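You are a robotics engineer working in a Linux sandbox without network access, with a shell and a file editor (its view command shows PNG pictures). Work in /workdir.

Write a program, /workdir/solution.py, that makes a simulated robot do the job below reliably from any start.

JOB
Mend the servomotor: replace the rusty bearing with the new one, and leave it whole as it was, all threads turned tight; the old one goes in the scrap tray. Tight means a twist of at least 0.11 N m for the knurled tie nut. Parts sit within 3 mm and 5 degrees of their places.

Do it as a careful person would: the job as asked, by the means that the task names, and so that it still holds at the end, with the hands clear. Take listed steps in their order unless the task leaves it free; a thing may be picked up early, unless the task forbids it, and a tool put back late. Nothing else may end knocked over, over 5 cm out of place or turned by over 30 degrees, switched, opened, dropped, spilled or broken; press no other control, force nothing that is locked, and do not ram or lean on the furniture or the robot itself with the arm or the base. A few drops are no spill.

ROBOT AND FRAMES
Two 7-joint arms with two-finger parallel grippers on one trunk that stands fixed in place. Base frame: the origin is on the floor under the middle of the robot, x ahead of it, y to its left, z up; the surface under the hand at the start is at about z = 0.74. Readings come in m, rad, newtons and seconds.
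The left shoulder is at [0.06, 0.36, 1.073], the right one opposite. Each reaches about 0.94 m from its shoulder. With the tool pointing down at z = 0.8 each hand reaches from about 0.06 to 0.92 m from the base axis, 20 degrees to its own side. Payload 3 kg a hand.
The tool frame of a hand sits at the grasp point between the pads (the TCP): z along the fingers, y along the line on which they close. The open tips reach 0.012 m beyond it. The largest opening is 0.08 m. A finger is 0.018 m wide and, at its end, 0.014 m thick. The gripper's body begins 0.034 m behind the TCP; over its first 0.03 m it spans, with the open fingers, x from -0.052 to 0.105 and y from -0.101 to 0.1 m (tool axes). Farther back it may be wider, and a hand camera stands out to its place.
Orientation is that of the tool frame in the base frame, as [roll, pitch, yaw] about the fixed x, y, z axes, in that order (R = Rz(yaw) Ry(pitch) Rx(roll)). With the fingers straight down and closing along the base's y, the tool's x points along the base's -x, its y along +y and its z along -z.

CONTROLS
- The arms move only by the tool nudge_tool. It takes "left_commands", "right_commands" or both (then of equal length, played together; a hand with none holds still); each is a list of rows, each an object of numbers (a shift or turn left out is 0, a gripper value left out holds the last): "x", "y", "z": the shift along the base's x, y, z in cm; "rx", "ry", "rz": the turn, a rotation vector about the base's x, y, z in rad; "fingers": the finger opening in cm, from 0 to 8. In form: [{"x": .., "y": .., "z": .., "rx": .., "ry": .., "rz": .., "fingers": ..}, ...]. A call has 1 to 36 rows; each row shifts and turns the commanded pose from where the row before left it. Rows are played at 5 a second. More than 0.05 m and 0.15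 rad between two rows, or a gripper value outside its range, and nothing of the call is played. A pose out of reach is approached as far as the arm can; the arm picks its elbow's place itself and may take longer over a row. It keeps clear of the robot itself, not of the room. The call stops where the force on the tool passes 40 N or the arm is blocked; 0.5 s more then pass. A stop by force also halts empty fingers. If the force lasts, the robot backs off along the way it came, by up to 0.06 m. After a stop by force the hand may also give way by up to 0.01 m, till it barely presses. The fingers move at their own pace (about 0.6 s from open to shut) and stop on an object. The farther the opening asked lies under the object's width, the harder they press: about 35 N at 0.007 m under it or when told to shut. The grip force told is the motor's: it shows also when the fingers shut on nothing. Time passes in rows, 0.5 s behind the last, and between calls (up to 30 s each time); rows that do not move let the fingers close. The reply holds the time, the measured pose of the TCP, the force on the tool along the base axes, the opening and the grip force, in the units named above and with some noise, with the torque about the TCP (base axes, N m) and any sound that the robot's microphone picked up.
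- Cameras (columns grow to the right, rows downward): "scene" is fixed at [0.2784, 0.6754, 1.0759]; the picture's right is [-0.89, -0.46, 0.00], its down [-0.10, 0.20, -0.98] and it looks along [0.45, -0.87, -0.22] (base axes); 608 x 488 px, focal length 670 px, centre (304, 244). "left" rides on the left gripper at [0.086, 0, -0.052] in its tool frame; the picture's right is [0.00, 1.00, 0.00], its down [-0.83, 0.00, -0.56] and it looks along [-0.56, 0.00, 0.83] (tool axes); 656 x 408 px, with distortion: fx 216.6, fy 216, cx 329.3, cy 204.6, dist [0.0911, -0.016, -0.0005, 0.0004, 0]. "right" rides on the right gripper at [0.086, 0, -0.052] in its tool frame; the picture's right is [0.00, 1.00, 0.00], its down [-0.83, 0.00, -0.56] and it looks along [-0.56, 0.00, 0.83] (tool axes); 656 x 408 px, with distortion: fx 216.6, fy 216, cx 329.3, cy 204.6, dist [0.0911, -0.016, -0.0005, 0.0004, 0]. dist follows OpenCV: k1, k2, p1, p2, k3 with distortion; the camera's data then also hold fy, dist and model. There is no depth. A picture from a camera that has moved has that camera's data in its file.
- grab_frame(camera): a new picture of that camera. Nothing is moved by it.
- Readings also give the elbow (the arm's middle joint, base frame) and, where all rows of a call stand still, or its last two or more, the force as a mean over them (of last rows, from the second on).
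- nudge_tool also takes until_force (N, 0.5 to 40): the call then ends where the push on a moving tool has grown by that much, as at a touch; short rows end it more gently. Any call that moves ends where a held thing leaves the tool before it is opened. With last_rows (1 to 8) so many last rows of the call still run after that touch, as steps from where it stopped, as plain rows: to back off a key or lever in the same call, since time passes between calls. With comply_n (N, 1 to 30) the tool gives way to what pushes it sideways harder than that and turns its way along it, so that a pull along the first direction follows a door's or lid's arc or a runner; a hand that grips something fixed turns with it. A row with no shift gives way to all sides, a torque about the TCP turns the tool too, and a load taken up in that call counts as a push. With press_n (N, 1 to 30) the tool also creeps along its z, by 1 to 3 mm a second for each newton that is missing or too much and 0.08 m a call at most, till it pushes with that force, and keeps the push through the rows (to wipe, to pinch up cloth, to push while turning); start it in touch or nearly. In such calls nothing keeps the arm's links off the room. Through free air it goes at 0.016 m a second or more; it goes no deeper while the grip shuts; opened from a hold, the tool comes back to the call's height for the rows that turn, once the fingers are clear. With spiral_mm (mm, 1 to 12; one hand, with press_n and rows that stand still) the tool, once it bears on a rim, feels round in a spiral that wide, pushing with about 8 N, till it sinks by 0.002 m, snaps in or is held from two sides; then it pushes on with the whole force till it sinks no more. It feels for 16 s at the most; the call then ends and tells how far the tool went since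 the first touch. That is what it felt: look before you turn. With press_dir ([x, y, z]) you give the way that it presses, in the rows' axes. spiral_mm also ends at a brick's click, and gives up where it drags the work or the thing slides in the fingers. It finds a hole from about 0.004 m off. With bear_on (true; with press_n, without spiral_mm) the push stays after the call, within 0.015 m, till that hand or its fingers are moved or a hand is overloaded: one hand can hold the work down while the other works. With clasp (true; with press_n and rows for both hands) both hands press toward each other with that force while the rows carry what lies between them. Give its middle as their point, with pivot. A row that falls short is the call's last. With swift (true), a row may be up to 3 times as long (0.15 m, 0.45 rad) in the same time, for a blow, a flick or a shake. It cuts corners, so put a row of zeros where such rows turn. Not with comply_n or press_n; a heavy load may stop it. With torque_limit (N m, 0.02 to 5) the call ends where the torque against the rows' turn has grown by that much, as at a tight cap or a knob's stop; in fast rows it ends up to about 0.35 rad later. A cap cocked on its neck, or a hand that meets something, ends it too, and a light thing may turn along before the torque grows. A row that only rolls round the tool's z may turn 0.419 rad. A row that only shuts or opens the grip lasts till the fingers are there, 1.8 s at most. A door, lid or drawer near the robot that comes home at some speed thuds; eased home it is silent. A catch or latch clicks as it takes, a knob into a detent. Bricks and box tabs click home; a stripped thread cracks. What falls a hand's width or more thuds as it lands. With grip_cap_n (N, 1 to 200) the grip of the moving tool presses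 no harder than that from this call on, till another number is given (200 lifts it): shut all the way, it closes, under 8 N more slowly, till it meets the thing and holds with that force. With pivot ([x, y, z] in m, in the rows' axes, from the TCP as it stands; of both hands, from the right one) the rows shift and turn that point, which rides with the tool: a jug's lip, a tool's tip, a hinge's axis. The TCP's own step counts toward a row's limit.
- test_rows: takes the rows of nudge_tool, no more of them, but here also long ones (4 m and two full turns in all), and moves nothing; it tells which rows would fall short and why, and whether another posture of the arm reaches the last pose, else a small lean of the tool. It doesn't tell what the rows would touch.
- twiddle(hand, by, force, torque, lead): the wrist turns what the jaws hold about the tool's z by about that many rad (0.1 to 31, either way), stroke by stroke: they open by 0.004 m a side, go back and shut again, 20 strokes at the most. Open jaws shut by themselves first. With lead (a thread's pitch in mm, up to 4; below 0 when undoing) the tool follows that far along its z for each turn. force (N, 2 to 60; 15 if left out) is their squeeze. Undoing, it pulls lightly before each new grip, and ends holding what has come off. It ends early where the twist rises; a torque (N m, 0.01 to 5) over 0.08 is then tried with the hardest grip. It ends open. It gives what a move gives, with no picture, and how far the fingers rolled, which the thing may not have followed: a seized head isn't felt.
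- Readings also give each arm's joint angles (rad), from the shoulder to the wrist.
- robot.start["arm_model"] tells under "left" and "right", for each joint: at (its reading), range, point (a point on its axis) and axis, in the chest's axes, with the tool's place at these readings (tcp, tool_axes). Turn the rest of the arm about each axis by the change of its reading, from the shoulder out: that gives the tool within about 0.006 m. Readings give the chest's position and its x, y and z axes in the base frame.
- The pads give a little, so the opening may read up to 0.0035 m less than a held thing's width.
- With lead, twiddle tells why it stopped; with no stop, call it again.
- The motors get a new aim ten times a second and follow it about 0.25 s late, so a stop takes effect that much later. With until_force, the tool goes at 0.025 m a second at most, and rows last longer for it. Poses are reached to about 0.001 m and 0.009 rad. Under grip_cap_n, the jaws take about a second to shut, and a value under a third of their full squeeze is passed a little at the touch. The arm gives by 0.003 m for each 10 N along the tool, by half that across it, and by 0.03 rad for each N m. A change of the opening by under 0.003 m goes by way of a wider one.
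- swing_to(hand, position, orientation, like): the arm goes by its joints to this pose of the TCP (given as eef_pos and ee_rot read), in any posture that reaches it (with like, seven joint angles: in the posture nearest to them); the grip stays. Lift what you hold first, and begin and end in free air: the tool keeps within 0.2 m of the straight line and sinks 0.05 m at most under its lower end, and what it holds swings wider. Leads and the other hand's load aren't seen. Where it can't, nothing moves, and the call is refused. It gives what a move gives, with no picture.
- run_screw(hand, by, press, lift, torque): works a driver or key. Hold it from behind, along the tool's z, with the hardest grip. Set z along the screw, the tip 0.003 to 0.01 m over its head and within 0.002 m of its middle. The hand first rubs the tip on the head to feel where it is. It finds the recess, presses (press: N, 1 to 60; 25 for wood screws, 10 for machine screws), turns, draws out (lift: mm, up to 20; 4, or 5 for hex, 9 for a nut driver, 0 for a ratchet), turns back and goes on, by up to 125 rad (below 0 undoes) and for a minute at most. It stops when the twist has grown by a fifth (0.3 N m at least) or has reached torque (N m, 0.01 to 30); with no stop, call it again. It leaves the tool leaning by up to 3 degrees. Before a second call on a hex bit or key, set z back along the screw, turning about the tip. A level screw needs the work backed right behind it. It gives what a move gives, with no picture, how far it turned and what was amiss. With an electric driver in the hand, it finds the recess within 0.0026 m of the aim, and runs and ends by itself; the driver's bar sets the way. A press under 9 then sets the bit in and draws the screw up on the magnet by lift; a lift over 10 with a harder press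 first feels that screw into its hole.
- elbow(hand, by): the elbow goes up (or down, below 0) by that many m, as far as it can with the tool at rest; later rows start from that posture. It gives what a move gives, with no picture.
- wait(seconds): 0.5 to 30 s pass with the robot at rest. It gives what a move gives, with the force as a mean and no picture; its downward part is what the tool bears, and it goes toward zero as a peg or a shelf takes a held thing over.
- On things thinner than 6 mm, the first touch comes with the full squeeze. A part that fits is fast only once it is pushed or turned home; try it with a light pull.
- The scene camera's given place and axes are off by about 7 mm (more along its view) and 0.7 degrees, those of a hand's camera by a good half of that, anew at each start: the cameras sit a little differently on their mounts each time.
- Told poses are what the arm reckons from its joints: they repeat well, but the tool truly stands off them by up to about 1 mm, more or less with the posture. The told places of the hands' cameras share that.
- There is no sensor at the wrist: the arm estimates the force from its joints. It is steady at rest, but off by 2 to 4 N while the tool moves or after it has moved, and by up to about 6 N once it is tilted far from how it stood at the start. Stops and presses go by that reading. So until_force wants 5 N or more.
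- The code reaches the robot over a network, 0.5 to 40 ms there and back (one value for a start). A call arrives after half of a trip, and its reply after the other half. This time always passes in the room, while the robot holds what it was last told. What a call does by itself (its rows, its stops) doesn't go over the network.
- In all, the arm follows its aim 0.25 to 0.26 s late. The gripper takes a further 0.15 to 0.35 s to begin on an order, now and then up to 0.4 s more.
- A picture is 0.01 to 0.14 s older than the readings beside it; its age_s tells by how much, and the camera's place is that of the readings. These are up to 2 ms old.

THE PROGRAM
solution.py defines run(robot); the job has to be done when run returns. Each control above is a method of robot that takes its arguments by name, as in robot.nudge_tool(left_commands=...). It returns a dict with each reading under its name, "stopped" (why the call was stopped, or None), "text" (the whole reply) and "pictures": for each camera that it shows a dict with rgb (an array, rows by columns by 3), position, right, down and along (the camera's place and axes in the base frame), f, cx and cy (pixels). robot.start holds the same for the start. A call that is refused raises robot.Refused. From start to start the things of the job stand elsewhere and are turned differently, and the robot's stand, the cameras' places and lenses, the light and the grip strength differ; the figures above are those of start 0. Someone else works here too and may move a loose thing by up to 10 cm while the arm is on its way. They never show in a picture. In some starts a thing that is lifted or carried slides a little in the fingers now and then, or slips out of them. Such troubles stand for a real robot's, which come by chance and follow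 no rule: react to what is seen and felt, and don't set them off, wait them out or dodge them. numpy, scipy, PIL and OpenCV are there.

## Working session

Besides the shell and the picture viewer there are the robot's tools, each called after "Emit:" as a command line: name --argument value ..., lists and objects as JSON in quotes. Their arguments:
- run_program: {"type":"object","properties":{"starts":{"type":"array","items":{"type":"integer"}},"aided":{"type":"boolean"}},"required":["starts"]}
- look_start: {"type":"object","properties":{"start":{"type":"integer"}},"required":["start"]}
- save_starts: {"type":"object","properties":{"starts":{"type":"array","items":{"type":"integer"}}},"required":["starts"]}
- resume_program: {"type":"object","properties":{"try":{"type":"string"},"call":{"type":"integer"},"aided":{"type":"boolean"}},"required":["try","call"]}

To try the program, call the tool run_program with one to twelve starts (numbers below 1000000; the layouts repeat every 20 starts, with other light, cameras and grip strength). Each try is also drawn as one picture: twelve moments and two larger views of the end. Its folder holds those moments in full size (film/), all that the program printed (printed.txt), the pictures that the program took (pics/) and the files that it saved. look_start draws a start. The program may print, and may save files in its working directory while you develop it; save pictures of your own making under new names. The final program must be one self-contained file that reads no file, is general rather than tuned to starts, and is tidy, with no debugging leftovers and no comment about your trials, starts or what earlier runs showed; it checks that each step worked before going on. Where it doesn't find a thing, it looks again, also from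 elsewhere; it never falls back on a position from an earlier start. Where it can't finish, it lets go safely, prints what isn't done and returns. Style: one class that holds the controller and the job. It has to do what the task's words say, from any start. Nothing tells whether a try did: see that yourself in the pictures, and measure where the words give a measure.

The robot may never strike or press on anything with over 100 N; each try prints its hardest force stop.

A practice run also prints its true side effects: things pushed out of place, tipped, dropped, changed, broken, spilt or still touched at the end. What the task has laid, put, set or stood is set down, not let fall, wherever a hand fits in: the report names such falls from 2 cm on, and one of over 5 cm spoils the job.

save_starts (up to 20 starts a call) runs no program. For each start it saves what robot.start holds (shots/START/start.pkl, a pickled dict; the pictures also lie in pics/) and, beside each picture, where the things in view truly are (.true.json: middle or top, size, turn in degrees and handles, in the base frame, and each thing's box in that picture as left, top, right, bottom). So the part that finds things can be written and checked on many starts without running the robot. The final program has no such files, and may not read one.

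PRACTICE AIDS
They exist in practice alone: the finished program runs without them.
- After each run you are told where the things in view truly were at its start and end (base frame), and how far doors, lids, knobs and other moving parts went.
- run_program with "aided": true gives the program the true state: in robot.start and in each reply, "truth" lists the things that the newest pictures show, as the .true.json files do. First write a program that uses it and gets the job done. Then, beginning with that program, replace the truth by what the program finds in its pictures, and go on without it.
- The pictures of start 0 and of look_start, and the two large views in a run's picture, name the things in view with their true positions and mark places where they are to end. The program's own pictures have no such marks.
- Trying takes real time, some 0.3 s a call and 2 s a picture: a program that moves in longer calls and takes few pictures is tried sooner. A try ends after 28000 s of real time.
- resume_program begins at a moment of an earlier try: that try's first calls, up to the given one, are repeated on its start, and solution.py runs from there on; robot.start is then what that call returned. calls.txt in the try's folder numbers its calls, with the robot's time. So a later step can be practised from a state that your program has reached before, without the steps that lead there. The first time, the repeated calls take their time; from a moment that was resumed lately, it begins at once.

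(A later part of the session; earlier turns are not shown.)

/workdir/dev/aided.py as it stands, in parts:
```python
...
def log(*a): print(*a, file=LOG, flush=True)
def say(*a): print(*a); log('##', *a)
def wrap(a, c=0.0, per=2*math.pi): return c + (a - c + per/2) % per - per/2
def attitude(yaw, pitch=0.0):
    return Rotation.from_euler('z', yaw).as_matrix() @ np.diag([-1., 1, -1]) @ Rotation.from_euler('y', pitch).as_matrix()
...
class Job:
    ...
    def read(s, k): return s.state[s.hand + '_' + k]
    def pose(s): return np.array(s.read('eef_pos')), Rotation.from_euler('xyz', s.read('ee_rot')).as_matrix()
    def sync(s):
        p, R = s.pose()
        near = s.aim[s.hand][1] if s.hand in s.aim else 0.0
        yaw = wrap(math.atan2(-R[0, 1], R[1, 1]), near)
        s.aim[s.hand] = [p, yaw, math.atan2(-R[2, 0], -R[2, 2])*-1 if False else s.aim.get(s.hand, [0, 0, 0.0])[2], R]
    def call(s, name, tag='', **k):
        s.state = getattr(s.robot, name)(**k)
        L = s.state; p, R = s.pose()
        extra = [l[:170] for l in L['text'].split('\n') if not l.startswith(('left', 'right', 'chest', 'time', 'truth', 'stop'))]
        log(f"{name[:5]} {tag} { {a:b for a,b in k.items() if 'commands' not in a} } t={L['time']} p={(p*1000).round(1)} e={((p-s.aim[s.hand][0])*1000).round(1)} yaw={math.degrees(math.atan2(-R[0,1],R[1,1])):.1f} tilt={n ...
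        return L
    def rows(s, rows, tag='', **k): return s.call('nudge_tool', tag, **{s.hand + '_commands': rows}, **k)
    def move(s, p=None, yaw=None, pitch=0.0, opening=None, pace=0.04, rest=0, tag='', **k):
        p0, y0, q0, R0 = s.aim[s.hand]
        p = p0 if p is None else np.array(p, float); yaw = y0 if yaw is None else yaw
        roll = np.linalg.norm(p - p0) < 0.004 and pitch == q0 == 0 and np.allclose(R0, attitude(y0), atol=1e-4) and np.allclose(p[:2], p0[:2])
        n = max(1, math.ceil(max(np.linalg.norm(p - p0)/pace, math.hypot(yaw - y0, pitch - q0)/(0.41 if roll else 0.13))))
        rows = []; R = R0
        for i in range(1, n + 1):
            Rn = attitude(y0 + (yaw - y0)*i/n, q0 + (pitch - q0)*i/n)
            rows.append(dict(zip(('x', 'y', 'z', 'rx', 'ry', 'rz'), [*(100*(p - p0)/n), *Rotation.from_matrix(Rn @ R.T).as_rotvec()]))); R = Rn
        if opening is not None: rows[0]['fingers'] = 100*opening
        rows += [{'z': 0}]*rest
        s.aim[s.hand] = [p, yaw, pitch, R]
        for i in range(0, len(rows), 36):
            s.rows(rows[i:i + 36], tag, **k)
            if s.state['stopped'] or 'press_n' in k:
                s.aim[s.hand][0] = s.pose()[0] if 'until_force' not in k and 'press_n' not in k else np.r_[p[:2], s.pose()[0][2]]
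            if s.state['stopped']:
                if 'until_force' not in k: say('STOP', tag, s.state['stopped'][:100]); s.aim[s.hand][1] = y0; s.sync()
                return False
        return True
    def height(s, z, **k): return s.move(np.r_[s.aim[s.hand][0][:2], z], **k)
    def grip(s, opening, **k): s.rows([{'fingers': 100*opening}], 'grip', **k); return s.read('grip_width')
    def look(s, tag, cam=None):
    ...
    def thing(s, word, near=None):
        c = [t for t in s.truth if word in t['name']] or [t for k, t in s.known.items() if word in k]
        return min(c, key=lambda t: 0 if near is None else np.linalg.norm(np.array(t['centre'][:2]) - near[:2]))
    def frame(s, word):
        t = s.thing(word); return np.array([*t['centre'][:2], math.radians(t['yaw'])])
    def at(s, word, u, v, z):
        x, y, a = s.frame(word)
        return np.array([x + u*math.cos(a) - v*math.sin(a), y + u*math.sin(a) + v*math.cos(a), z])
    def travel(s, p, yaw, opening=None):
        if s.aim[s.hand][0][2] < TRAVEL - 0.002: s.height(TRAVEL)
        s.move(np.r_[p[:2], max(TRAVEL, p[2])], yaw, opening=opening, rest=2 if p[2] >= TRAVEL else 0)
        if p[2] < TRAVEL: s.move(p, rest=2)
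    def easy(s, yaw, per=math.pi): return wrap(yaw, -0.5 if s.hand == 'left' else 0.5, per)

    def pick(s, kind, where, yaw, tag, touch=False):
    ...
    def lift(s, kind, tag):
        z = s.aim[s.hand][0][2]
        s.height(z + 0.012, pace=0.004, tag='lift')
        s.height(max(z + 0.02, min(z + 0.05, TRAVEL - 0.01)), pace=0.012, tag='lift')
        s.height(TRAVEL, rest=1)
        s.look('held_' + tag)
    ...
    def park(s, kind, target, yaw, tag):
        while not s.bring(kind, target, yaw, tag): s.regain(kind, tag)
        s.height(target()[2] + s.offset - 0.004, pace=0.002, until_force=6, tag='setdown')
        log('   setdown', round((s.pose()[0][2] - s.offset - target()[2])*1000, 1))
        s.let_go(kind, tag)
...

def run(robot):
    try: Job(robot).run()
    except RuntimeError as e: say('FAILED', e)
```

```bash
cd /workdir; grep -n -v -E '^(nudge (undo|back|grip)|wait)' runs/015_start8/log.txt | sed -n '/v16/,$p' | cut -c1-210 | sed 's/nudge //; s/{} //' | head -150
```

```text
46:LOOK v16_cal
47: t=53.5 p=[672.2 -85.9 891.1] e=[0.2 0.1 1.1] yaw=-0.1 tilt=[-0.1  0. ] F=[-0.8, -0.1, 1.5] Mz=-0.13 w=0.08 g=0.0 q7=0.48  
48: t=56.2 p=[ 449.3 -420.5  999.3] e=[-0.7 -0.5 -0.7] yaw=0.2 tilt=[-0.   0.1] F=[0.7, 0.6, 0.9] Mz=-0.09 w=0.08 g=0.1 q7=-0.12  
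49: t=58.3 p=[672.  -84.8 885. ] e=[0.  1.2 0. ] yaw=12.2 tilt=[1.9 9.2] F=[0.4, -0.8, -0.3] Mz=-0.11 w=0.0337 g=0.1 q7=1.038  
50: t=59.5 p=[671.2 -85.6 878. ] e=[-0.8  0.4  0. ] yaw=12.1 tilt=[2.  9.1] F=[-0.6, -0.6, -1.4] Mz=-0.13 w=0.0337 g=0.1 q7=1.038  
51:LOOK v17_pick_pulley
52: t=60.2 p=[671.6 -86.1 865.4] e=[-0.4 -0.1  0.4] yaw=12.1 tilt=[2.  9.1] F=[-0.8, 0.8, 0.5] Mz=-0.01 w=0.0337 g=0.0 q7=1.04  
53:down {'until_force': 10} t=61.7 p=[672.  -85.9 842.8] e=[ 0.   0.1 -0.2] yaw=12.1 tilt=[2.  9.1] F=[-0.3, -0.7, -0.6] Mz=0.01 w=0.0337 g=0.0 q7=1.045  
55:lift t=64.5 p=[671.8 -86.6 854.3] e=[-0.2 -0.6 -0.7] yaw=11.9 tilt=[1.8 9. ] F=[-1.4, -2.0, -1.7] Mz=-0.22 w=0.0192 g=22.8 q7=1.038  ['heard: pop']
56:lift t=65.4 p=[672.3 -86.  875. ] e=[0.3 0.  0. ] yaw=12.0 tilt=[1.9 9. ] F=[-1.2, -0.5, 0.2] Mz=-0.13 w=0.0192 g=23.3 q7=1.031  
57: t=66.3 p=[672.  -86.2 885. ] e=[ 0.  -0.2  0. ] yaw=12.0 tilt=[1.9 9. ] F=[-0.6, -0.1, 0.1] Mz=-0.1 w=0.0192 g=23.1 q7=1.03  
58:LOOK v18_held_pulley
59:      T motor rotor [0.672, -0.086, 0.801] -106.0 0 [0.759, 0.843]
60:      T belt pulley [0.672, -0.085, 0.878] -109.0 8 [0.868, 0.889]
61: t=68.3 p=[627.3 172.6 885. ] e=[-0.6  0.1  0. ] yaw=-6.1 tilt=[4.4 7.7] F=[-1.0, -0.8, -0.6] Mz=-0.01 w=0.0192 g=22.9 q7=0.555  
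62: t=69.8 p=[627.8 172.6 793.6] e=[-0.1  0.1 -0.8] yaw=-6.0 tilt=[4.5 7.8] F=[-0.9, 0.5, -0.6] Mz=-0.03 w=0.0192 g=23.1 q7=0.668  
63:LOOK v19_over_pulley
64:      T belt pulley [0.628, 0.174, 0.787] -127.0 8 [0.776, 0.798]
65:   inhand [  0.2   1.4 -17.6] was 15.4 tilt 8
66:## SLID pulley [  0.2   1.4 -17.6] 15.4 8
67: t=71.0 p=[628.1 172.8 771.9] e=[0.2 0.3 0.3] yaw=-6.0 tilt=[4.5 7.8] F=[-0.2, 0.3, 0.0] Mz=0.07 w=0.0192 g=22.7 q7=0.691  
68:setdown {'until_force': 6} t=72.6 p=[628.1 173.  766. ] e=[0.2 0.5 3.4] yaw=-6.0 tilt=[4.5 7.8] F=[0.6, 0.6, -0.1] Mz=0.04 w=0.0192 g=22.6 q7=0.695 stopped in row 5 (left hand): the force on the tool c
69:   setdown -0.6
71: t=75.1 p=[627.8 172.8 801. ] e=[-0.1  0.3  0. ] yaw=-6.0 tilt=[4.5 7.8] F=[-0.3, -0.3, -0.8] Mz=-0.15 w=0.0342 g=0.0 q7=0.658  
72:LOOK v20_put_pulley
73:      T belt pulley [0.629, 0.175, 0.758] -127.0 0 [0.749, 0.767]
74: t=76.2 p=[627.5 172.6 885.2] e=[-0.4 -0.1  0.2] yaw=-6.0 tilt=[4.5 7.7] F=[-1.4, -0.5, 0.1] Mz=-0.29 w=0.0342 g=0.1 q7=0.559  
75: t=78.2 p=[700.4 -69.5 884.5] e=[-0.4 -0.1 -0.5] yaw=-18.0 tilt=[5.7 7.1] F=[-1.0, -0.3, -0.7] Mz=0.05 w=0.0242 g=0.0 q7=0.513  
76: t=79.3 p=[700.7 -69.8 875.6] e=[-0.1 -0.4 -0.4] yaw=-18.0 tilt=[5.8 7.1] F=[0.0, -0.3, -0.2] Mz=0.01 w=0.0242 g=0.1 q7=0.518  
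77:LOOK v21_pick_nut0
78:      T knurled tie nut [0.701, -0.069, 0.831] -105.0 0 [0.822, 0.841]
79:      T knurled tie nut [0.643, -0.103, 0.831] -105.0 0 [0.822, 0.841]
80: t=80.1 p=[701.  -68.9 875.8] e=[ 0.   0.1 -0.2] yaw=-18.0 tilt=[5.8 7.1] F=[-0.7, 0.0, -0.5] Mz=-0.01 w=0.0242 g=0.1 q7=0.517  
81: t=82.8 p=[700.6 -68.8 876.5] e=[-0.4  0.2  0.5] yaw=127.4 tilt=[-8.8 -2.5] F=[-0.7, -0.3, 0.1] Mz=-0.08 w=0.0242 g=0.1 q7=-3.267  
82:LOOK v22_pick_nut0
83:      T knurled tie nut [0.701, -0.069, 0.831] -105.0 0 [0.822, 0.841]
84:      T knurled tie nut [0.643, -0.103, 0.831] -105.0 0 [0.822, 0.841]
85: t=83.6 p=[701.  -68.9 860. ] e=[0.  0.1 0. ] yaw=127.5 tilt=[-8.7 -2.4] F=[-1.2, -0.4, 0.2] Mz=-0.03 w=0.0242 g=0.1 q7=-3.267  
86: {'until_force': 10} t=84.9 p=[701.1 -69.2 842.2] e=[ 0.1 -0.2 -0.3] yaw=127.5 tilt=[-8.7 -2.4] F=[-0.5, 0.4, -0.2] Mz=0.03 w=0.0242 g=0.0 q7=-3.271  
88:## grip 23.2
90:LOOK v23_turned_nut0
91:      T knurled tie nut [0.701, -0.069, 0.832] 171.0 0 [0.823, 0.842]
92:      T knurled tie nut [0.643, -0.103, 0.831] -105.0 0 [0.822, 0.841]
98:LOOK v24_turned_nut0
99:      T knurled tie nut [0.701, -0.069, 0.833] 83.0 0 [0.823, 0.842]
100:      T knurled tie nut [0.643, -0.103, 0.831] -105.0 0 [0.822, 0.841]
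130:pull {'until_force': 7} t=170.0 p=[701.6 -68.7 853.8] e=[0.6 0.3 2.7] yaw=46.8 tilt=[-3.7  8.2] F=[0.2, -0.4, -0.9] Mz=-0.02 w=0.016 g=23.1 q7=1.482  
131:## nut0 off after 9
132: t=171.7 p=[701.5 -69.4 888.2] e=[ 0.5 -0.4  3.2] yaw=46.7 tilt=[-3.7  8.2] F=[-0.6, 1.4, -0.4] Mz=-0.1 w=0.016 g=23.0 q7=1.477  
133: t=173.0 p=[701.1 -68.9 888. ] e=[0.1 0.1 3. ] yaw=-18.5 tilt=[6.1 6.9] F=[-0.8, -0.9, -1.0] Mz=0.03 w=0.016 g=23.1 q7=0.494  
134:LOOK v25_held_nut0
135:      T knurled tie nut [0.702, -0.068, 0.879] 127.0 8 [0.868, 0.889]
136:      T knurled tie nut [0.643, -0.103, 0.831] -105.0 0 [0.822, 0.841]
137: t=175.4 p=[618.3 240.2 885.8] e=[ 0.  -1.8  0.8] yaw=-6.6 tilt=[4.5 7.9] F=[-0.7, -2.0, -1.2] Mz=-0.04 w=0.016 g=23.2 q7=0.419  
138: t=176.9 p=[618.6 240.9 795.4] e=[ 0.3 -1.1  0.4] yaw=-6.6 tilt=[4.5 7.9] F=[0.4, -0.4, 0.0] Mz=0.02 w=0.016 g=23.0 q7=0.529  
139:LOOK v26_over_nut0
140:      T knurled tie nut [0.619, 0.243, 0.786] 139.0 7 [0.775, 0.797]
141:      T knurled tie nut [0.643, -0.103, 0.831] -105.0 0 [0.822, 0.841]
142:   inhand [  0.4   2.1 -20.4] was 16.0 tilt 7
143:## SLID nut0 [  0.4   2.1 -20.4] 16.0 7
144: t=178.1 p=[618.2 238.8 773.9] e=[ 0.3 -1.1 -0.5] yaw=-6.6 tilt=[4.5 7.9] F=[0.1, -1.0, -0.7] Mz=0.07 w=0.016 g=23.5 q7=0.557  
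145:setdown {'until_force': 6} t=179.6 p=[617.8 239.5 768.7] e=[-0.1 -0.4  3.3] yaw=-6.6 tilt=[4.5 7.9] F=[-0.1, -0.2, -0.3] Mz=-0.03 w=0.016 g=22.8 q7=0.562 stopped in row 5 (left hand): the force on the
146:   setdown -0.7
148: t=182.4 p=[617.4 239.7 803.7] e=[-0.5 -0.2 -0. ] yaw=-6.6 tilt=[4.5 7.9] F=[-0.1, -0.2, 0.1] Mz=0.02 w=0.0241 g=0.1 q7=0.52  
149:LOOK v27_put_nut0
150:      T knurled tie nut [0.618, 0.242, 0.758] 139.0 0 [0.749, 0.768]
151:      T knurled tie nut [0.643, -0.103, 0.831] -105.0 0 [0.822, 0.841]
152: t=183.6 p=[617.7 239.9 884.3] e=[ 0.1  0.1 -0.7] yaw=-6.6 tilt=[4.5 7.9] F=[-0.2, -1.5, -0.4] Mz=-0.03 w=0.0241 g=0.1 q7=0.415  
153: t=185.9 p=[ 643.4 -101.5  884.4] e=[ 0.2  1.1 -0.6] yaw=-18.1 tilt=[6. 7.] F=[-1.3, 1.0, -1.4] Mz=-0.01 w=0.0241 g=0.1 q7=0.606  
154: t=187.0 p=[ 643.5 -102.4  876.5] e=[0.3 0.2 0.5] yaw=-18.2 tilt=[6.1 6.9] F=[-0.4, -0.5, 0.4] Mz=0.03 w=0.0241 g=0.1 q7=0.609  
155:LOOK v28_pick_nut1
156:      T knurled tie nut [0.618, 0.242, 0.758] 139.0 0 [0.749, 0.768]
157:      T knurled tie nut [0.643, -0.103, 0.831] -105.0 0 [0.822, 0.841]
158: t=187.8 p=[ 643.1 -103.4  875.6] e=[ 0.1 -0.4 -0.4] yaw=-18.2 tilt=[6.1 6.9] F=[-0.5, -0.3, 0.1] Mz=-0.05 w=0.0241 g=0.0 q7=0.609  
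159: t=190.6 p=[ 643.  -103.   875.9] e=[ 0.   0.  -0.1] yaw=121.8 tilt=[-9.  -1.6] F=[-1.8, -0.2, 0.4] Mz=-0.05 w=0.0241 g=0.0 q7=-3.208  
160:LOOK v29_pick_nut1
161:      T knurled tie nut [0.618, 0.242, 0.758] 139.0 0 [0.749, 0.768]
162:      T knurled tie nut [0.643, -0.103, 0.831] -105.0 0 [0.822, 0.841]
163: t=191.4 p=[ 642.7 -103.4  860.2] e=[-0.3 -0.4  0.2] yaw=121.8 tilt=[-9.  -1.6] F=[-0.7, -0.1, 1.1] Mz=-0.09 w=0.0241 g=0.0 q7=-3.21  
164: {'until_force': 10} t=192.7 p=[ 642.6 -102.8  842.2] e=[-0.4  0.2 -0.3] yaw=121.8 tilt=[-9.  -1.5] F=[0.9, -1.0, 0.3] Mz=-0.07 w=0.0241 g=0.2 q7=-3.21  
166:## grip 22.6
168:LOOK v30_turned_nut1
169:      T knurled tie nut [0.618, 0.242, 0.758] 139.0 0 [0.749, 0.768]
170:      T knurled tie nut [0.643, -0.103, 0.832] 168.0 0 [0.823, 0.842]
176:LOOK v31_turned_nut1
177:      T knurled tie nut [0.618, 0.242, 0.758] 139.0 0 [0.749, 0.768]
178:      T knurled tie nut [0.643, -0.103, 0.833] 82.0 0 [0.823, 0.842]
208:pull {'until_force': 7} t=278.2 p=[ 642.4 -102.5  853.1] e=[-0.6  0.5  2. ] yaw=41.1 tilt=[-2.8  8.6] F=[-0.5, -0.6, -0.1] Mz=-0.19 w=0.0161 g=23.1 q7=1.487  
209:## nut1 off after 9
210: t=279.2 p=[ 643.1 -102.7  887.6] e=[0.1 0.3 2.6] yaw=41.1 tilt=[-2.9  8.7] F=[-0.5, -0.9, -1.6] Mz=-0.1 w=0.0161 g=22.7 q7=1.48  
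211: t=280.5 p=[ 642.6 -102.7  887.6] e=[-0.4  0.3  2.6] yaw=-18.7 tilt=[6.2 6.9] F=[-0.7, -0.9, -0.8] Mz=-0.17 w=0.0161 g=23.0 q7=0.574  
212:LOOK v32_held_nut1
213:      T knurled tie nut [0.618, 0.242, 0.758] 139.0 0 [0.749, 0.768]
214:      T knurled tie nut [0.643, -0.102, 0.88] 129.0 8 [0.869, 0.891]
215: t=282.9 p=[672.  253.4 884.7] e=[-0.1 -0.1 -0.3] yaw=-6.9 tilt=[4.4 7.9] F=[-0.4, -0.5, -1.3] Mz=-0.15 w=0.0161 g=22.8 q7=0.318  
216: t=284.4 p=[672.4 253.8 794.6] e=[ 0.3  0.3 -0.4] yaw=-6.9 tilt=[4.4 7.9] F=[0.1, -0.6, -1.4] Mz=0.01 w=0.0161 g=23.0 q7=0.382  
217:LOOK v33_over_nut1
218:      T knurled tie nut [0.618, 0.242, 0.758] 139.0 0 [0.749, 0.768]
219:      T knurled tie nut [0.673, 0.255, 0.787] 140.0 8 [0.776, 0.798]
220:   inhand [  0.6   1.2 -18.6] was 16.0 tilt 8
221:## SLID nut1 [  0.6   1.2 -18.6] 16.0 8
222: t=285.6 p=[672.7 253.3 772.6] e=[ 0.6 -0.2  0. ] yaw=-6.9 tilt=[4.4 8. ] F=[0.5, -0.3, -0.8] Mz=-0.05 w=0.0161 g=22.5 q7=0.398  
223:setdown {'until_force': 6} t=287.2 p=[672.9 253.5 766.4] e=[0.8 0.  2.8] yaw=-6.9 tilt=[4.4 8. ] F=[0.6, -0.3, -0.2] Mz=-0.03 w=0.0161 g=22.9 q7=0.401 stopped in row 5 (left hand): the force on the to
224:   setdown -1.2
226: t=289.6 p=[672.4 253.1 801.4] e=[ 0.3 -0.4  0. ] yaw=-6.9 tilt=[4.4 7.9] F=[-0.1, -0.8, -1.1] Mz=0.03 w=0.0241 g=0.1 q7=0.377  
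227:LOOK v34_put_nut1
228:      T knurled tie nut [0.618, 0.242, 0.758] 139.0 0 [0.749, 0.768]
229:      T knurled tie nut [0.673, 0.256, 0.758] 140.0 0 [0.749, 0.768]
230: t=290.8 p=[672.  253.1 884.8] e=[-0.2 -0.2 -0.2] yaw=-6.9 tilt=[4.4 7.9] F=[0.2, -0.6, -0.9] Mz=-0.11 w=0.0241 g=0.1 q7=0.312  
231: t=293.2 p=[672.8 -85.6 885.1] e=[0.8 0.4 0.1] yaw=-33.8 tilt=[7.5 5.3] F=[0.8, 0.0, 0.3] Mz=0.02 w=0.08 g=0.1 q7=0.272  
232: t=294.3 p=[671.8 -85.7 855.1] e=[-0.2  0.3  0.1] yaw=-33.8 tilt=[7.5 5.1] F=[-0.4, 0.4, 0.3] Mz=-0.03 w=0.08 g=0.3 q7=0.284  
233:LOOK v35_pick_cap
234: t=295.1 p=[672.7 -85.8 842.9] e=[0.7 0.2 0.9] yaw=-33.8 tilt=[7.5 5.1] F=[-0.8, -0.6, 0.1] Mz=0.08 w=0.08 g=0.0 q7=0.288  
235:down {'until_force': 10} t=296.6 p=[672.2 -86.6 819.5] e=[ 0.2 -0.6 -0.5] yaw=-33.8 tilt=[7.5 5.2] F=[0.3, -0.6, 0.4] Mz=0.1 w=0.08 g=0.0 q7=0.295  
237:## WIDTH cap 0.0664
238:lift t=299.7 p=[671.4 -86.8 827.2] e=[-0.6 -0.8 -4.8] yaw=-32.7 tilt=[7.2 4.9] F=[1.3, -5.3, -7.3] Mz=0.52 w=0.0659 g=21.1 q7=0.307  
239:lift t=301.8 p=[672.2 -86.4 869.7] e=[ 0.2 -0.4 -0.3] yaw=-34.0 tilt=[7.5 5. ] F=[-0.1, -1.3, -1.1] Mz=-0.17 w=0.0577 g=22.3 q7=0.272  
240: t=302.7 p=[672.2 -86.4 884.8] e=[ 0.2 -0.4 -0.2] yaw=-34.0 tilt=[7.5 5. ] F=[-0.9, 0.1, -1.9] Mz=0.01 w=0.0577 g=22.2 q7=0.267  
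241:LOOK v36_held_cap
242:      T motor service stand [0.671, -0.085, 0.785] -106.0 0 [0.74, 0.83]
243:      T motor rotor [0.671, -0.086, 0.801] -107.0 0 [0.759, 0.843]
244:      T preload spacer [0.671, -0.086, 0.816] -106.0 0 [0.813, 0.819]
245:      T motor front cap [0.675, -0.085, 0.872] -124.0 9 [0.857, 0.888]
246:      T rusty bearing [0.671, -0.085, 0.809] -106.0 0 [0.806, 0.813]
247: t=304.7 p=[713.3 180.3 885. ] e=[ 0.1 -0.1  0. ] yaw=-7.1 tilt=[4.4 7.9] F=[-0.3, 0.0, -1.0] Mz=-0.06 w=0.0577 g=22.5 q7=0.382  
248: t=306.2 p=[713.5 180.8 797. ] e=[ 0.3  0.4 -0.5] yaw=-7.0 tilt=[4.4 8.1] F=[1.0, 0.3, -1.0] Mz=0.1 w=0.0577 g=22.7 q7=0.428  
249:LOOK v37_over_cap
250:      T motor front cap [0.715, 0.183, 0.785] -97.0 9 [0.769, 0.8]
251:   inhand [  1.5   2.2 -28. ] was 18.5 tilt 9
252:## SLID cap [  1.5   2.2 -28. ] 18.5 9
253: t=307.2 p=[712.3 177.6 782.3] e=[ 0.6 -0.6  0.3] yaw=-7.0 tilt=[4.4 8.1] F=[0.5, 0.6, -0.9] Mz=0.26 w=0.0577 g=23.0 q7=0.44  
254:setdown {'until_force': 6} t=308.7 p=[711.8 178.  776.6] e=[ 0.1 -0.2  3.6] yaw=-7.0 tilt=[4.5 8. ] F=[-0.3, -0.7, 0.9] Mz=0.16 w=0.0577 g=22.7 q7=0.443 stopped in row 5 (left hand): the force on the 
255:   setdown -0.4
257: t=310.9 p=[711.7 177.9 811.4] e=[ 0.  -0.3 -0.2] yaw=-7.0 tilt=[4.5 8. ] F=[-1.2, -0.1, -0.7] Mz=-0.06 w=0.0797 g=0.1 q7=0.426  
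258:LOOK v38_put_cap
259:      T motor front cap [0.714, 0.181, 0.76] -97.0 0 [0.749, 0.77]
260: t=311.9 p=[711.8 178.1 885.3] e=[0.1 0.  0.3] yaw=-7.0 tilt=[4.5 8. ] F=[0.1, 0.0, -1.4] Mz=-0.09 w=0.0797 g=0.1 q7=0.386  
261: t=313.8 p=[672.3 -84.2 885.4] e=[1.3 0.8 0.4] yaw=10.1 tilt=[1.9 9.2] F=[-0.7, 0.2, -0.5] Mz=-0.06 w=0.0298 g=0.0 q7=0.946  
262: t=315.0 p=[671.2 -85.6 861.7] e=[ 0.2 -0.6  0.2] yaw=10.0 tilt=[2. 9.] F=[-0.8, -0.4, -0.3] Mz=-0.07 w=0.0298 g=0.1 q7=0.949  
263:LOOK v39_pick_spacer
264: t=315.7 p=[671.2 -85.6 849.8] e=[0.2 0.4 1.3] yaw=9.9 tilt=[2.1 9. ] F=[-1.3, 0.3, 0.6] Mz=-0.05 w=0.0298 g=0.2 q7=0.953  
266: t=317.8 p=[671.3 -85.7 832.3] e=[0.3 0.3 1.8] yaw=9.9 tilt=[2.1 9. ] F=[-0.2, -0.3, 3.3] Mz=0.05 w=0.0198 g=0.0 q7=0.956  
267:feel {'until_force': 6} t=319.1 p=[671.7 -86.1 831.4] e=[ 0.7 -0.1  9.9] yaw=10.0 tilt=[2. 9.] F=[0.1, -0.2, -0.4] Mz=0.02 w=0.0198 g=0.0 q7=0.955 stopped in row 4 (left hand): the force on the tool c
268:## feel 0.8314
269: t=320.1 p=[670.7 -85.9 833.1] e=[-0.3  0.1  1.1] yaw=9.9 tilt=[2.1 9.1] F=[0.3, 0.3, -0.4] Mz=-0.02 w=0.0198 g=0.0 q7=0.956  
271:## WIDTH spacer 0.0086
272:lift t=322.5 p=[670.8 -88.  843.2] e=[-0.2 -2.  -0.8] yaw=9.9 tilt=[2.4 8.2] F=[1.6, -5.6, -3.9] Mz=-0.13 w=0.0083 g=22.8 q7=0.953  
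273:lift t=323.7 p=[670.9 -85.6 874.6] e=[-0.1  0.4 -0.4] yaw=9.9 tilt=[2. 9.] F=[-1.5, -0.7, -3.5] Mz=-0.13 w=0.0075 g=22.9 q7=0.944  
274: t=324.6 p=[671.2 -85.3 884.9] e=[ 0.2  0.7 -0.1] yaw=9.9 tilt=[2. 9.] F=[-1.0, -0.6, -2.4] Mz=-0.11 w=0.0075 g=23.0 q7=0.942  
275:LOOK v40_held_spacer
```

View /workdir/runs/015_start8/film.png

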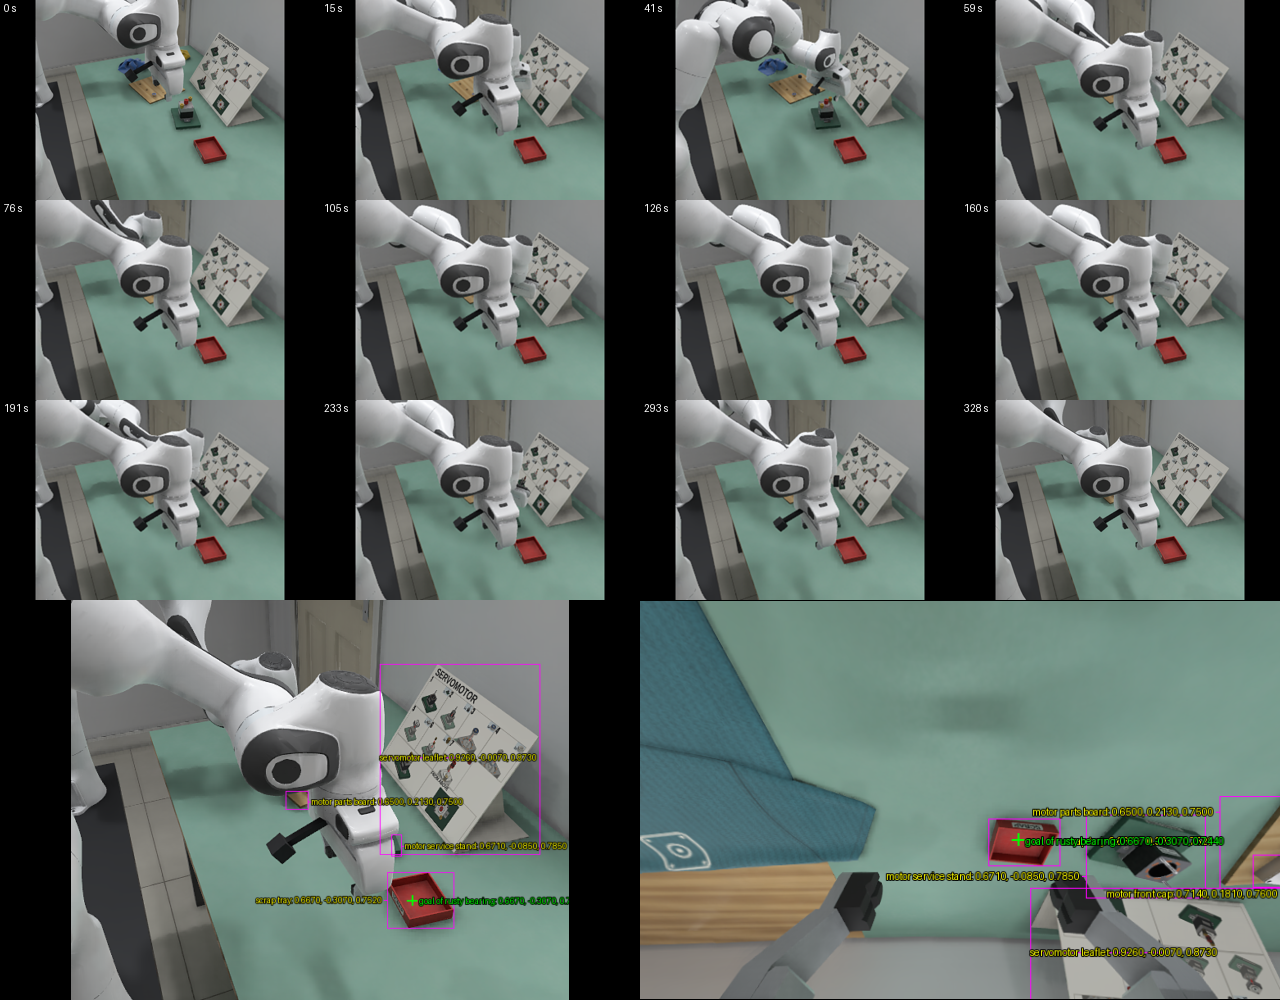

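```bash
cd /workdir; sed -n 1,46p runs/015_start8/log.txt | grep -v '^   ' | cut -c1-230 | sed 's/nudge //; s/{} //' | tail -22; echo; grep -E 'tight|twid|wait|start|pull |spiral|press|^nudge on|feel|stuck' runs/015_start4/log.txt | cut -c1-330 | sed 's/nudge //; s/{} //; s/stopped in row//; s/(left hand): the force on the tool//' | grep -v '^wait' | tail -42
```

```text
 t=23.5 p=[671.2 -86.2 890.2] e=[-0.8 -0.2  0.2] yaw=-17.9 tilt=[5.9 6.6] F=[-0.9, 1.1, 0.0] Mz=-0.13 w=0.0 g=18.1 q7=0.586  
 t=24.2 p=[671.7 -86.6 867.6] e=[-0.3 -0.6  1.6] yaw=-18.0 tilt=[6.  6.6] F=[0.3, 1.3, 0.1] Mz=-0.13 w=0.0 g=18.5 q7=0.593  
grip t=25.0 p=[671.6 -86.6 866.3] e=[-0.4 -0.6  0.3] yaw=-18.0 tilt=[5.9 6.7] F=[-0.2, 0.9, 0.0] Mz=-0.11 w=0.0 g=17.8 q7=0.593  
 {'until_force': 6} t=27.2 p=[672.  -87.1 860. ] e=[ 0.  -1.1  8. ] yaw=-18.0 tilt=[6.  6.6] F=[-0.5, -0.7, 1.7] Mz=-0.05 w=0.0 g=18.2 q7=0.595 stopped in row 8 (left hand): the force on the tool changed by as much as was as
## touch 0.86
 t=27.9 p=[671.7 -86.5 888.4] e=[-0.3 -0.5 -1.6] yaw=-18.0 tilt=[5.9 6.7] F=[-0.5, -0.9, -1.1] Mz=-0.05 w=0.0 g=18.6 q7=0.583  
 t=30.5 p=[649.  212.6 909.7] e=[-1.  -0.4 -0.3] yaw=-18.1 tilt=[5.9 7. ] F=[-0.3, -1.1, 0.1] Mz=-0.03 w=0.08 g=0.0 q7=0.265  
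LOOK v09_board
 t=32.8 p=[ 666.5 -307.2  929.7] e=[-0.5 -0.2 -0.3] yaw=-0.0 tilt=[-0. -0.] F=[-0.8, 1.0, 1.0] Mz=-0.06 w=0.08 g=0.0 q7=0.096  
LOOK v10_tray
 t=35.0 p=[671.9 -86.1 930.3] e=[-0.1 -0.1  0.3] yaw=-0.0 tilt=[-0. -0.] F=[-1.0, -0.8, -0.4] Mz=-0.06 w=0.08 g=0.1 q7=0.463  
LOOK v11_cal
 t=37.6 p=[671.5 -85.8 875. ] e=[-0.5  0.2  0. ] yaw=-57.3 tilt=[0.1 0. ] F=[-0.4, -0.3, 1.5] Mz=-0.05 w=0.08 g=0.0 q7=1.389  
LOOK v12_cal
 t=41.0 p=[672.2 -86.4 875.2] e=[ 0.2 -0.4  0.2] yaw=28.8 tilt=[ 0.2 -0.1] F=[-0.4, -0.1, 0.0] Mz=0.03 w=0.08 g=0.0 q7=0.017  
LOOK v13_cal
 t=44.3 p=[672.1 -86.1 875. ] e=[ 0.1 -0.1  0. ] yaw=114.7 tilt=[ 0.1 -0.2] F=[-1.0, 0.6, 1.4] Mz=0.01 w=0.08 g=0.1 q7=-1.353  
LOOK v14_cal
 t=46.9 p=[672.1 -86.3 919.2] e=[ 0.1 -0.3 -0.8] yaw=171.9 tilt=[-0.1 -0. ] F=[-1.0, 0.3, 0.3] Mz=-0.13 w=0.08 g=0.1 q7=-2.3  
LOOK v15_cal
 t=50.9 p=[671.8 -85.8 885.2] e=[-0.2  0.2  0.2] yaw=69.0 tilt=[ -9.1 -23.2] F=[-0.1, -0.8, 0.8] Mz=0.03 w=0.08 g=0.0 q7=-0.522  
LOOK v16_cal

pull {'until_force': 7} t=169.0 p=[ 642.  -117.4  853.8] e=[ 0.  -0.4  2.7] yaw=50.3 tilt=[-1.   2.1] F=[-0.5, 1.0, 0.1] Mz=0.13 w=0.0158 g=27.1 q7=1.529  
pull {'until_force': 7} t=274.0 p=[ 575.4 -119.   854.2] e=[0.4 0.  3.1] yaw=47.3 tilt=[-0.7  1.9] F=[-0.3, 1.3, -0.9] Mz=0.17 w=0.0158 g=26.7 q7=1.532  
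feel {'until_force': 6} t=315.0 p=[ 609.2 -118.5  825. ] e=[ 0.2 -0.5  3.5] yaw=-3.5 tilt=[1.4 1.7] F=[-0.3, 0.8, 5.4] Mz=0.06 w=0.019 g=0.0 q7=0.714  
## feel 0.825
on {'until_force': 7} t=373.7 p=[ 608.9 -118.5  815.6] e=[-0.1 -0.5  5.2] yaw=-3.6 tilt=[0.9 1.9] F=[-2.5, 0.7, 1.4] Mz=0.23 w=0.0208 g=27.4 q7=0.728  16  changed by as much as was asked; the commanded pose now lies on the row's lin 
on {'until_force': 7} t=394.8 p=[ 609.6 -118.6  827. ] e=[ 0.6 -0.6  4.6] yaw=-3.5 tilt=[1.1 2.2] F=[0.1, 0.9, -1.4] Mz=0.22 w=0.0146 g=26.7 q7=0.735  14  changed by as much as was asked; the commanded pose now lies on the row's lin 
on {'until_force': 7} t=415.1 p=[ 609.4 -118.3  847.4] e=[ 0.4 -0.3 32.3] yaw=-48.2 tilt=[2.  0.6] F=[-2.3, 0.6, 1.4] Mz=0.27 w=0.0586 g=27.3 q7=0.009  9  changed by as much as was asked; the commanded pose now lies on the row's line 
LOOK v58_stuck_capb
spiral {'press_n': 8, 'spiral_mm': 3} t=419.8 p=[ 608.2 -117.6  819.6] e=[ -1.    0.6 -27.8] yaw=-46.3 tilt=[1.3 0.1] F=[-3.2, 0.7, 1.0] Mz=0.19 w=0.0582 g=25.8 q7=0.035  3 (left hand): it sank and bears again, or is held from two sides; the commanded pose is now the measured one ['the left tool went since th
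## STOP spiral  3 (left hand): it sank and bears again, or is held from two sides; the commanded pose
on {'until_force': 7} t=420.9 p=[ 608.2 -117.6  819.6] e=[0.  0.  4.5] yaw=-46.1 tilt=[0.7 0.3] F=[-1.9, -0.1, 2.0] Mz=0.18 w=0.0582 g=25.6 q7=0.035  2  changed by as much as was asked; the commanded pose now lies on the row's line 
on {'until_force': 7} t=442.6 p=[ 641.9 -116.1  843.3] e=[-0.3  0.7  4.4] yaw=53.4 tilt=[-0.3  0.2] F=[-1.7, 1.7, -4.0] Mz=0.25 w=0.016 g=26.8 q7=1.587  5  changed by as much as was asked; the commanded pose now lies on the row's line 
start {'press_n': 4, 'grip_cap_n': 14} t=446.5 p=[ 641.2 -116.5  842.7] e=[-1.   0.3 -0.6] yaw=133.2 tilt=[-0.1  0.1] F=[-4.7, 2.7, 2.7] Mz=0.02 w=0.0162 g=13.9 q7=-2.971  
start {'press_n': 4, 'grip_cap_n': 14} t=457.0 p=[ 641.6 -117.3  841. ] e=[-0.1 -0.6 -1.5] yaw=133.3 tilt=[ 0.1 -0.1] F=[-2.9, -1.7, 3.9] Mz=0.25 w=0.0163 g=13.3 q7=-2.976  
tight t=548.0 p=[ 642.4 -116.5  841.3] e=[ 0.   0.9 -1.2] yaw=30.4 tilt=[-0.   0.3] F=[-1.0, 3.4, 0.7] Mz=0.25 w=0.0162 g=26.9 q7=1.182  
LOOK v68_tight_nut0
LOOK v69_tight_nut0
##  tighten M [0.028 0.05  0.252 0.255] yaw -175.0 -179.0 179.0 stand -133.0
on {'until_force': 7} t=583.9 p=[ 575.9 -119.2  845.8] e=[ 0.1 -0.   6.9] yaw=50.7 tilt=[-0.1 -0. ] F=[-0.3, 0.4, 1.7] Mz=0.29 w=0.016 g=27.5 q7=1.581  5  changed by as much as was asked; the commanded pose now lies on the row's line 
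start {'press_n': 4, 'grip_cap_n': 14} t=587.8 p=[ 574.9 -118.9  843.6] e=[-0.9  0.3 -2.2] yaw=130.5 tilt=[ 0.2 -0.2] F=[-7.2, 5.4, 4.5] Mz=0.08 w=0.0162 g=13.6 q7=-2.88  
start {'press_n': 4, 'grip_cap_n': 14} t=599.3 p=[ 575.2 -118.8  840.2] e=[-0.2  0.2 -2.3] yaw=131.0 tilt=[ 0.1 -0. ] F=[-5.3, 5.0, 3.4] Mz=0.06 w=0.0163 g=12.8 q7=-2.873  
twidd  {'hand': 'left', 'by': 3.0, 'force': 30, 'torque': 0.16, 'lead': 0.8} t=700.6 p=[ 575.  -118.6  842.1] e=[-1.   1.1 -0.4] yaw=-69.5 tilt=[ 0.1 -0.1] F=[-0.9, 1.2, 0.7] Mz=0.26 w=0.0259 g=0.1 q7=-0.323 the twist at the wrist rose to the torque asked for ['fingers rolled: 1.274', 'strokes: 2']
LOOK v79_tight_nut1
##  twiddle the twist at the wrist rose to the torque asked for ['fingers rolled: 1.274', 'strokes: 2'] 168.0 166.0
on {'until_force': 7} t=720.2 p=[ 609.2 -117.3  842.7] e=[ 0.2 -0.3  4.6] yaw=1.1 tilt=[ 0.  -0.1] F=[0.9, -0.5, 1.4] Mz=0.22 w=0.0189 g=27.0 q7=0.768  9  changed by as much as was asked; the commanded pose now lies on the row's line ['heard: snap']
press {'until_force': 18} t=721.5 p=[ 609.5 -117.6  842.6] e=[ 0.4 -0.4  7.5] yaw=1.2 tilt=[ 0.2 -0.2] F=[-2.2, 0.7, 13.6] Mz=0.2 w=0.0189 g=26.9 q7=0.77  
LOOK v85_pressed_pulley
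##  pressed -0.5 [0.828, 0.846] []
press {'until_force': 20} t=728.7 p=[ 609.7 -117.7  857.9] e=[ 0.8 -0.7  7.9] yaw=1.1 tilt=[ 0.2 -0.3] F=[-3.3, 2.9, 12.1] Mz=0.19 w=0.0 g=21.0 q7=0.766  
```

```bash
cd /workdir; sed -n 1,25p runs/015_start8/log.txt | grep -v '^   ' | cut -c1-200 | sed 's/nudge //; s/{} //'; cat runs/015_start8/calls.txt | head -24 | cut -c1-250;  sed -n 1,30p runs/015_start4/log.txt | grep -v '^   ' | cut -c1-200 | sed 's/nudge //; s/{} //' | tail -12
```

```text
 t=1.4 p=[ 449.6 -420.2 1050. ] e=[-0.4 -0.2  0. ] yaw=0.1 tilt=[-0.   0.2] F=[-0.5, -0.5, 1.6] Mz=-0.14 w=0.08 g=0.1 q7=-0.122  
 t=3.3 p=[ 530.    79.4 1029.8] e=[ 0.  -0.6 -0.2] yaw=-0.0 tilt=[0. 0.] F=[-0.7, 0.5, 0.1] Mz=-0.17 w=0.08 g=0.0 q7=0.548  
LOOK v00_survey
LOOK v01_survey
LOOK v02_survey
 t=5.8 p=[672.2 -86.7 930. ] e=[ 0.2 -0.7  0. ] yaw=-0.0 tilt=[0. 0.] F=[-0.1, -0.6, -1.7] Mz=-0.09 w=0.08 g=0.0 q7=0.709  
LOOK v03_cal
 t=8.3 p=[672.1 -86.2 875. ] e=[ 0.1 -0.2  0. ] yaw=57.4 tilt=[-0.3 -0. ] F=[-1.7, -1.9, -0.6] Mz=-0.05 w=0.08 g=0.2 q7=1.644  
LOOK v04_cal
 t=11.7 p=[671.8 -86.2 874.5] e=[-0.2 -0.2 -0.5] yaw=-28.4 tilt=[-0.2  0.2] F=[-0.3, -0.2, 0.7] Mz=-0.15 w=0.08 g=0.1 q7=0.25  
LOOK v05_cal
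 t=15.1 p=[672.  -86.2 875.1] e=[ 0.  -0.2  0.1] yaw=-114.4 tilt=[0.1 0.1] F=[-1.1, 0.0, 0.4] Mz=-0.02 w=0.08 g=0.0 q7=-1.159  
LOOK v06_cal
 t=17.6 p=[672.1 -86.6 919.9] e=[ 0.1 -0.6 -0.1] yaw=-171.8 tilt=[-0.2 -0.1] F=[-0.4, -0.1, 0.1] Mz=-0.22 w=0.08 g=0.0 q7=-2.114  
LOOK v07_cal
 t=20.9 p=[671.9 -85.1 891. ] e=[-0.1  0.9  6. ] yaw=-88.6 tilt=[-0.6 20.3] F=[0.2, 1.2, 0.4] Mz=-0.07 w=0.08 g=0.1 q7=-0.777  
LOOK v08_cal
 t=23.5 p=[671.2 -86.2 890.2] e=[-0.8 -0.2  0.2] yaw=-17.9 tilt=[5.9 6.6] F=[-0.9, 1.1, 0.0] Mz=-0.13 w=0.0 g=18.1 q7=0.586  
1 1.4 s nudge_tool
2 3.3 s nudge_tool
3 3.3 s grab_frame
4 3.4 s grab_frame
5 3.4 s grab_frame
6 5.8 s nudge_tool
7 5.8 s grab_frame
8 8.3 s nudge_tool
9 8.3 s grab_frame
10 11.7 s nudge_tool
11 11.7 s grab_frame
12 15.1 s nudge_tool
13 15.1 s grab_frame
14 17.6 s nudge_tool
15 17.7 s grab_frame
16 20.9 s nudge_tool
17 20.9 s grab_frame
18 23.5 s nudge_tool
19 24.2 s nudge_tool
20 25.0 s nudge_tool
21 27.2 s nudge_tool
22 27.9 s nudge_tool
23 30.5 s nudge_tool
24 30.5 s grab_frame
 t=15.0 p=[ 608.1 -117.8  875.1] e=[0.1 0.2 0.1] yaw=-114.5 tilt=[ 0.  -0.1] F=[-0.3, 1.5, 0.0] Mz=0.2 w=0.08 g=0.0 q7=-1.049  
LOOK v06_cal
 t=17.6 p=[ 607.7 -118.2  919.9] e=[-0.3 -0.2 -0.1] yaw=-171.7 tilt=[-0.1  0.1] F=[-1.4, 1.3, 0.9] Mz=0.04 w=0.08 g=0.1 q7=-1.998  
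LOOK v07_cal
 t=21.2 p=[ 607.6 -117.4  886.6] e=[-0.4  0.6  1.6] yaw=-73.4 tilt=[-6.9 22.6] F=[-0.9, 1.3, 1.3] Mz=0.04 w=0.08 g=0.0 q7=-0.473  
LOOK v08_cal
 t=23.8 p=[ 607.4 -118.1  889.9] e=[-0.6 -0.1 -0.1] yaw=-4.4 tilt=[1.3 1.7] F=[-2.2, -0.1, 0.6] Mz=0.08 w=0.0 g=21.4 q7=0.742  
 t=24.5 p=[ 607.1 -118.5  866.3] e=[-0.9 -0.5  0.3] yaw=-4.5 tilt=[1.3 1.7] F=[1.0, 1.1, -0.3] Mz=0.1 w=0.0 g=21.4 q7=0.744  
grip t=25.2 p=[ 606.8 -118.1  865.6] e=[-1.2 -0.1 -0.4] yaw=-4.5 tilt=[1.2 1.7] F=[0.2, 2.1, -2.0] Mz=0.08 w=0.0 g=21.1 q7=0.744  
 {'until_force': 6} t=27.6 p=[ 607.1 -118.8  858. ] e=[-0.9 -0.8  6. ] yaw=-4.5 tilt=[1.2 1.7] F=[-1.0, 0.5, 2.6] Mz=0.11 w=0.0 g=21.2 q7=0.744 stopped in row 9 (left hand): the force on the too
## touch 0.858
 t=28.4 p=[ 606.7 -118.2  890.8] e=[-1.3 -0.2  0.8] yaw=-4.5 tilt=[1.3 1.7] F=[-0.7, 0.0, -0.7] Mz=-0.03 w=0.0 g=21.0 q7=0.738  
```

```bash
cd /workdir; python - <<'E'
s=open('dev/aided.py').read()
old=s[s.index("    def sync(s):"):s.index("    def call(s, name")]
new='''    def sync(s):
        p, R = s.pose()
        near = s.aim[s.hand][1] if s.hand in s.aim else 0.0
        yaw = wrap(math.atan2(-R[0, 1], R[1, 1]), near)
        s.aim[s.hand] = [p, yaw, math.atan2(R[2, 0], -R[2, 2]), R]
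'''
s=s.replace(old,new)
old=s[s.index("        p0, y0, q0, R0 = s.aim[s.hand]\n"):s.index("        if opening is not None: rows[0]")]
new='''        if Rotation.from_matrix(s.pose()[1] @ s.aim[s.hand][3].T).magnitude() > 0.02:
            keep = s.aim[s.hand][:2]; s.sync(); log('   resync', np.degrees(keep[1] - s.aim[s.hand][1]))
            if p is None: p = keep[0]
            if yaw is None: yaw = keep[1]
        p0, y0, q0, R0 = s.aim[s.hand]
        p = p0 if p is None else np.array(p, float); yaw = y0 if yaw is None else yaw
        skew = Rotation.from_matrix(R0 @ attitude(y0, q0).T).as_rotvec()
        roll = np.linalg.norm(p - p0) < 0.004 and pitch == q0 == 0 and np.linalg.norm(skew) < 1e-4 and np.allclose(p[:2], p0[:2])
        n = max(1, math.ceil(max(np.linalg.norm(p - p0)/pace, (math.hypot(yaw - y0, pitch - q0) + np.linalg.norm(skew))/(turn or (0.41 if roll else 0.14)))))
        rows = []; R = R0
        for i in range(1, n + 1):
            Rn = Rotation.from_rotvec(skew*(1 - i/n)).as_matrix() @ attitude(y0 + (yaw - y0)*i/n, q0 + (pitch - q0)*i/n)
            rows.append(dict(zip(('x', 'y', 'z', 'rx', 'ry', 'rz'), [*(100*(p - p0)/n), *Rotation.from_matrix(Rn @ R.T).as_rotvec()]))); R = Rn
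'''
s=s.replace(old,new).replace("rest=0, tag='', **k):\n        if Rot","rest=0, tag='', turn=None, **k):\n        if Rot")
s=s.replace("if 'until_force' not in k: say('STOP', tag, s.state['stopped'][:100]); s.aim[s.hand][1] = y0; s.sync()",
 "if 'until_force' not in k:\n                    if 'torque_limit' not in k: say('STOP', tag, s.state['stopped'][:100])\n                    s.aim[s.hand][1] = y0 + s.read('joint angles')[6]*0; s.sync()")
open('dev/aided.py','w').write(s)
open('dev/t1.py','w').write(s[:s.index("def run(robot):")]+'''
def run(robot):
    s = Job(robot); s.hand = 'right'; s.move([0.45, -0.42, 1.05], 0.0)
    s.hand = 'left'; s.move([0.53, 0.08, 1.03], 0.0, rest=2); s.look('survey')
    diag = lambda: s.easy(s.frame('stand')[2] + math.radians(135))
    s.pick('pulley', s.at('stand', 0, 0, 0.828), diag(), 'pulley'); s.lift('pulley', 'pulley'); s.park('pulley', lambda: s.at('board', 0.035, -0.03, 0.749), lambda: 0.0, 'pulley')
    def nut():
        return min([t for t in s.state['truth'] if 'nut' in t['name']], key=lambda t: np.linalg.norm(np.array(t['centre'][:2]) - xy))['yaw']
    def heard(): return [l for l in s.state['text'].split('\\n') if 'heard' in l] or ''
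    for k in (0, 1):
        a = math.radians(135 + 180*k)
        p = s.at('stand', 0.0332*math.cos(a), 0.0332*math.sin(a), 0.876)
        s.travel(p, 0.0, 0.024); s.look('pick_nut'); xy = np.array(s.thing('nut', p)['centre'][:2])
        s.move(np.r_[xy, 0.86]); s.height(0.8425, pace=0.005, rest=1); say('nut', k, nut())
        def go(cap, by, turn, **kw):
            s.grip(0, grip_cap_n=cap); s.rows([{'z': 0}]*3); g = s.read('grasp_force')
            s.move(yaw=by, turn=turn, **kw); r = s.state; h = heard()
            out = f"{cap}/{g}:{nut()}" + (f"[stop {s.aim['left'][1]:.2f} M{s.read('moment')[2]}]" if r['stopped'] else '') + str(h)
            s.grip(0.024); s.move(yaw=-math.copysign(0.3, by)); s.move(yaw=0.0)
            return out
        if k == 0:
            say('slow tighten', [go(c, -0.7, 0.05) for c in (4, 7, 10, 14)])
            say('fast tighten', [go(c, -2.0, 0.41) for c in (4, 7, 10, 14)])
            say('limit at 14', [go(14, -0.7, 0.05, torque_limit=t) for t in (0.1, 0.15, 0.2, 0.3)])
            say('slow tighten', [go(c, -0.7, 0.05) for c in (18, 22, 200, 200)])
            say('limit at full', [go(200, -0.7, 0.05, torque_limit=t) for t in (0.15, 0.2, 0.3, 0.4)])
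            say('fast tighten', [go(c, -2.0, 0.41) for c in (200, 200)])
            say('slow undo', [go(c, 0.4, 0.05) for c in (7, 10, 14, 18, 22, 200)])
        else:
            say('slow undo', [go(c, 0.4, 0.05) for c in (4, 6, 8, 10, 12, 14, 18, 200, 200)])
            for t in (0.05, 0.09, 0.11, 0.13, 0.16, 0.2, 0.25, 0.3, 0.4):
                s.grip(0, grip_cap_n=200)
                r = s.call('twiddle', hand='left', by=2.5, force=20, torque=t, lead=0.8)
                say('tw', t, str(r['stopped'])[:60], [l[:40] for l in r['text'].split('\\n') if not l.startswith(('left', 'right', 'chest', 'time', 'truth', 'stop'))], nut())
                s.sync(); s.grip(0.024); s.move(np.r_[xy, 0.8425], 0.0)
        s.height(0.88)
''')
E
cp dev/t1.py solution.py; python -c "import ast;ast.parse(open('solution.py').read())"
```

```text
(no output)
```

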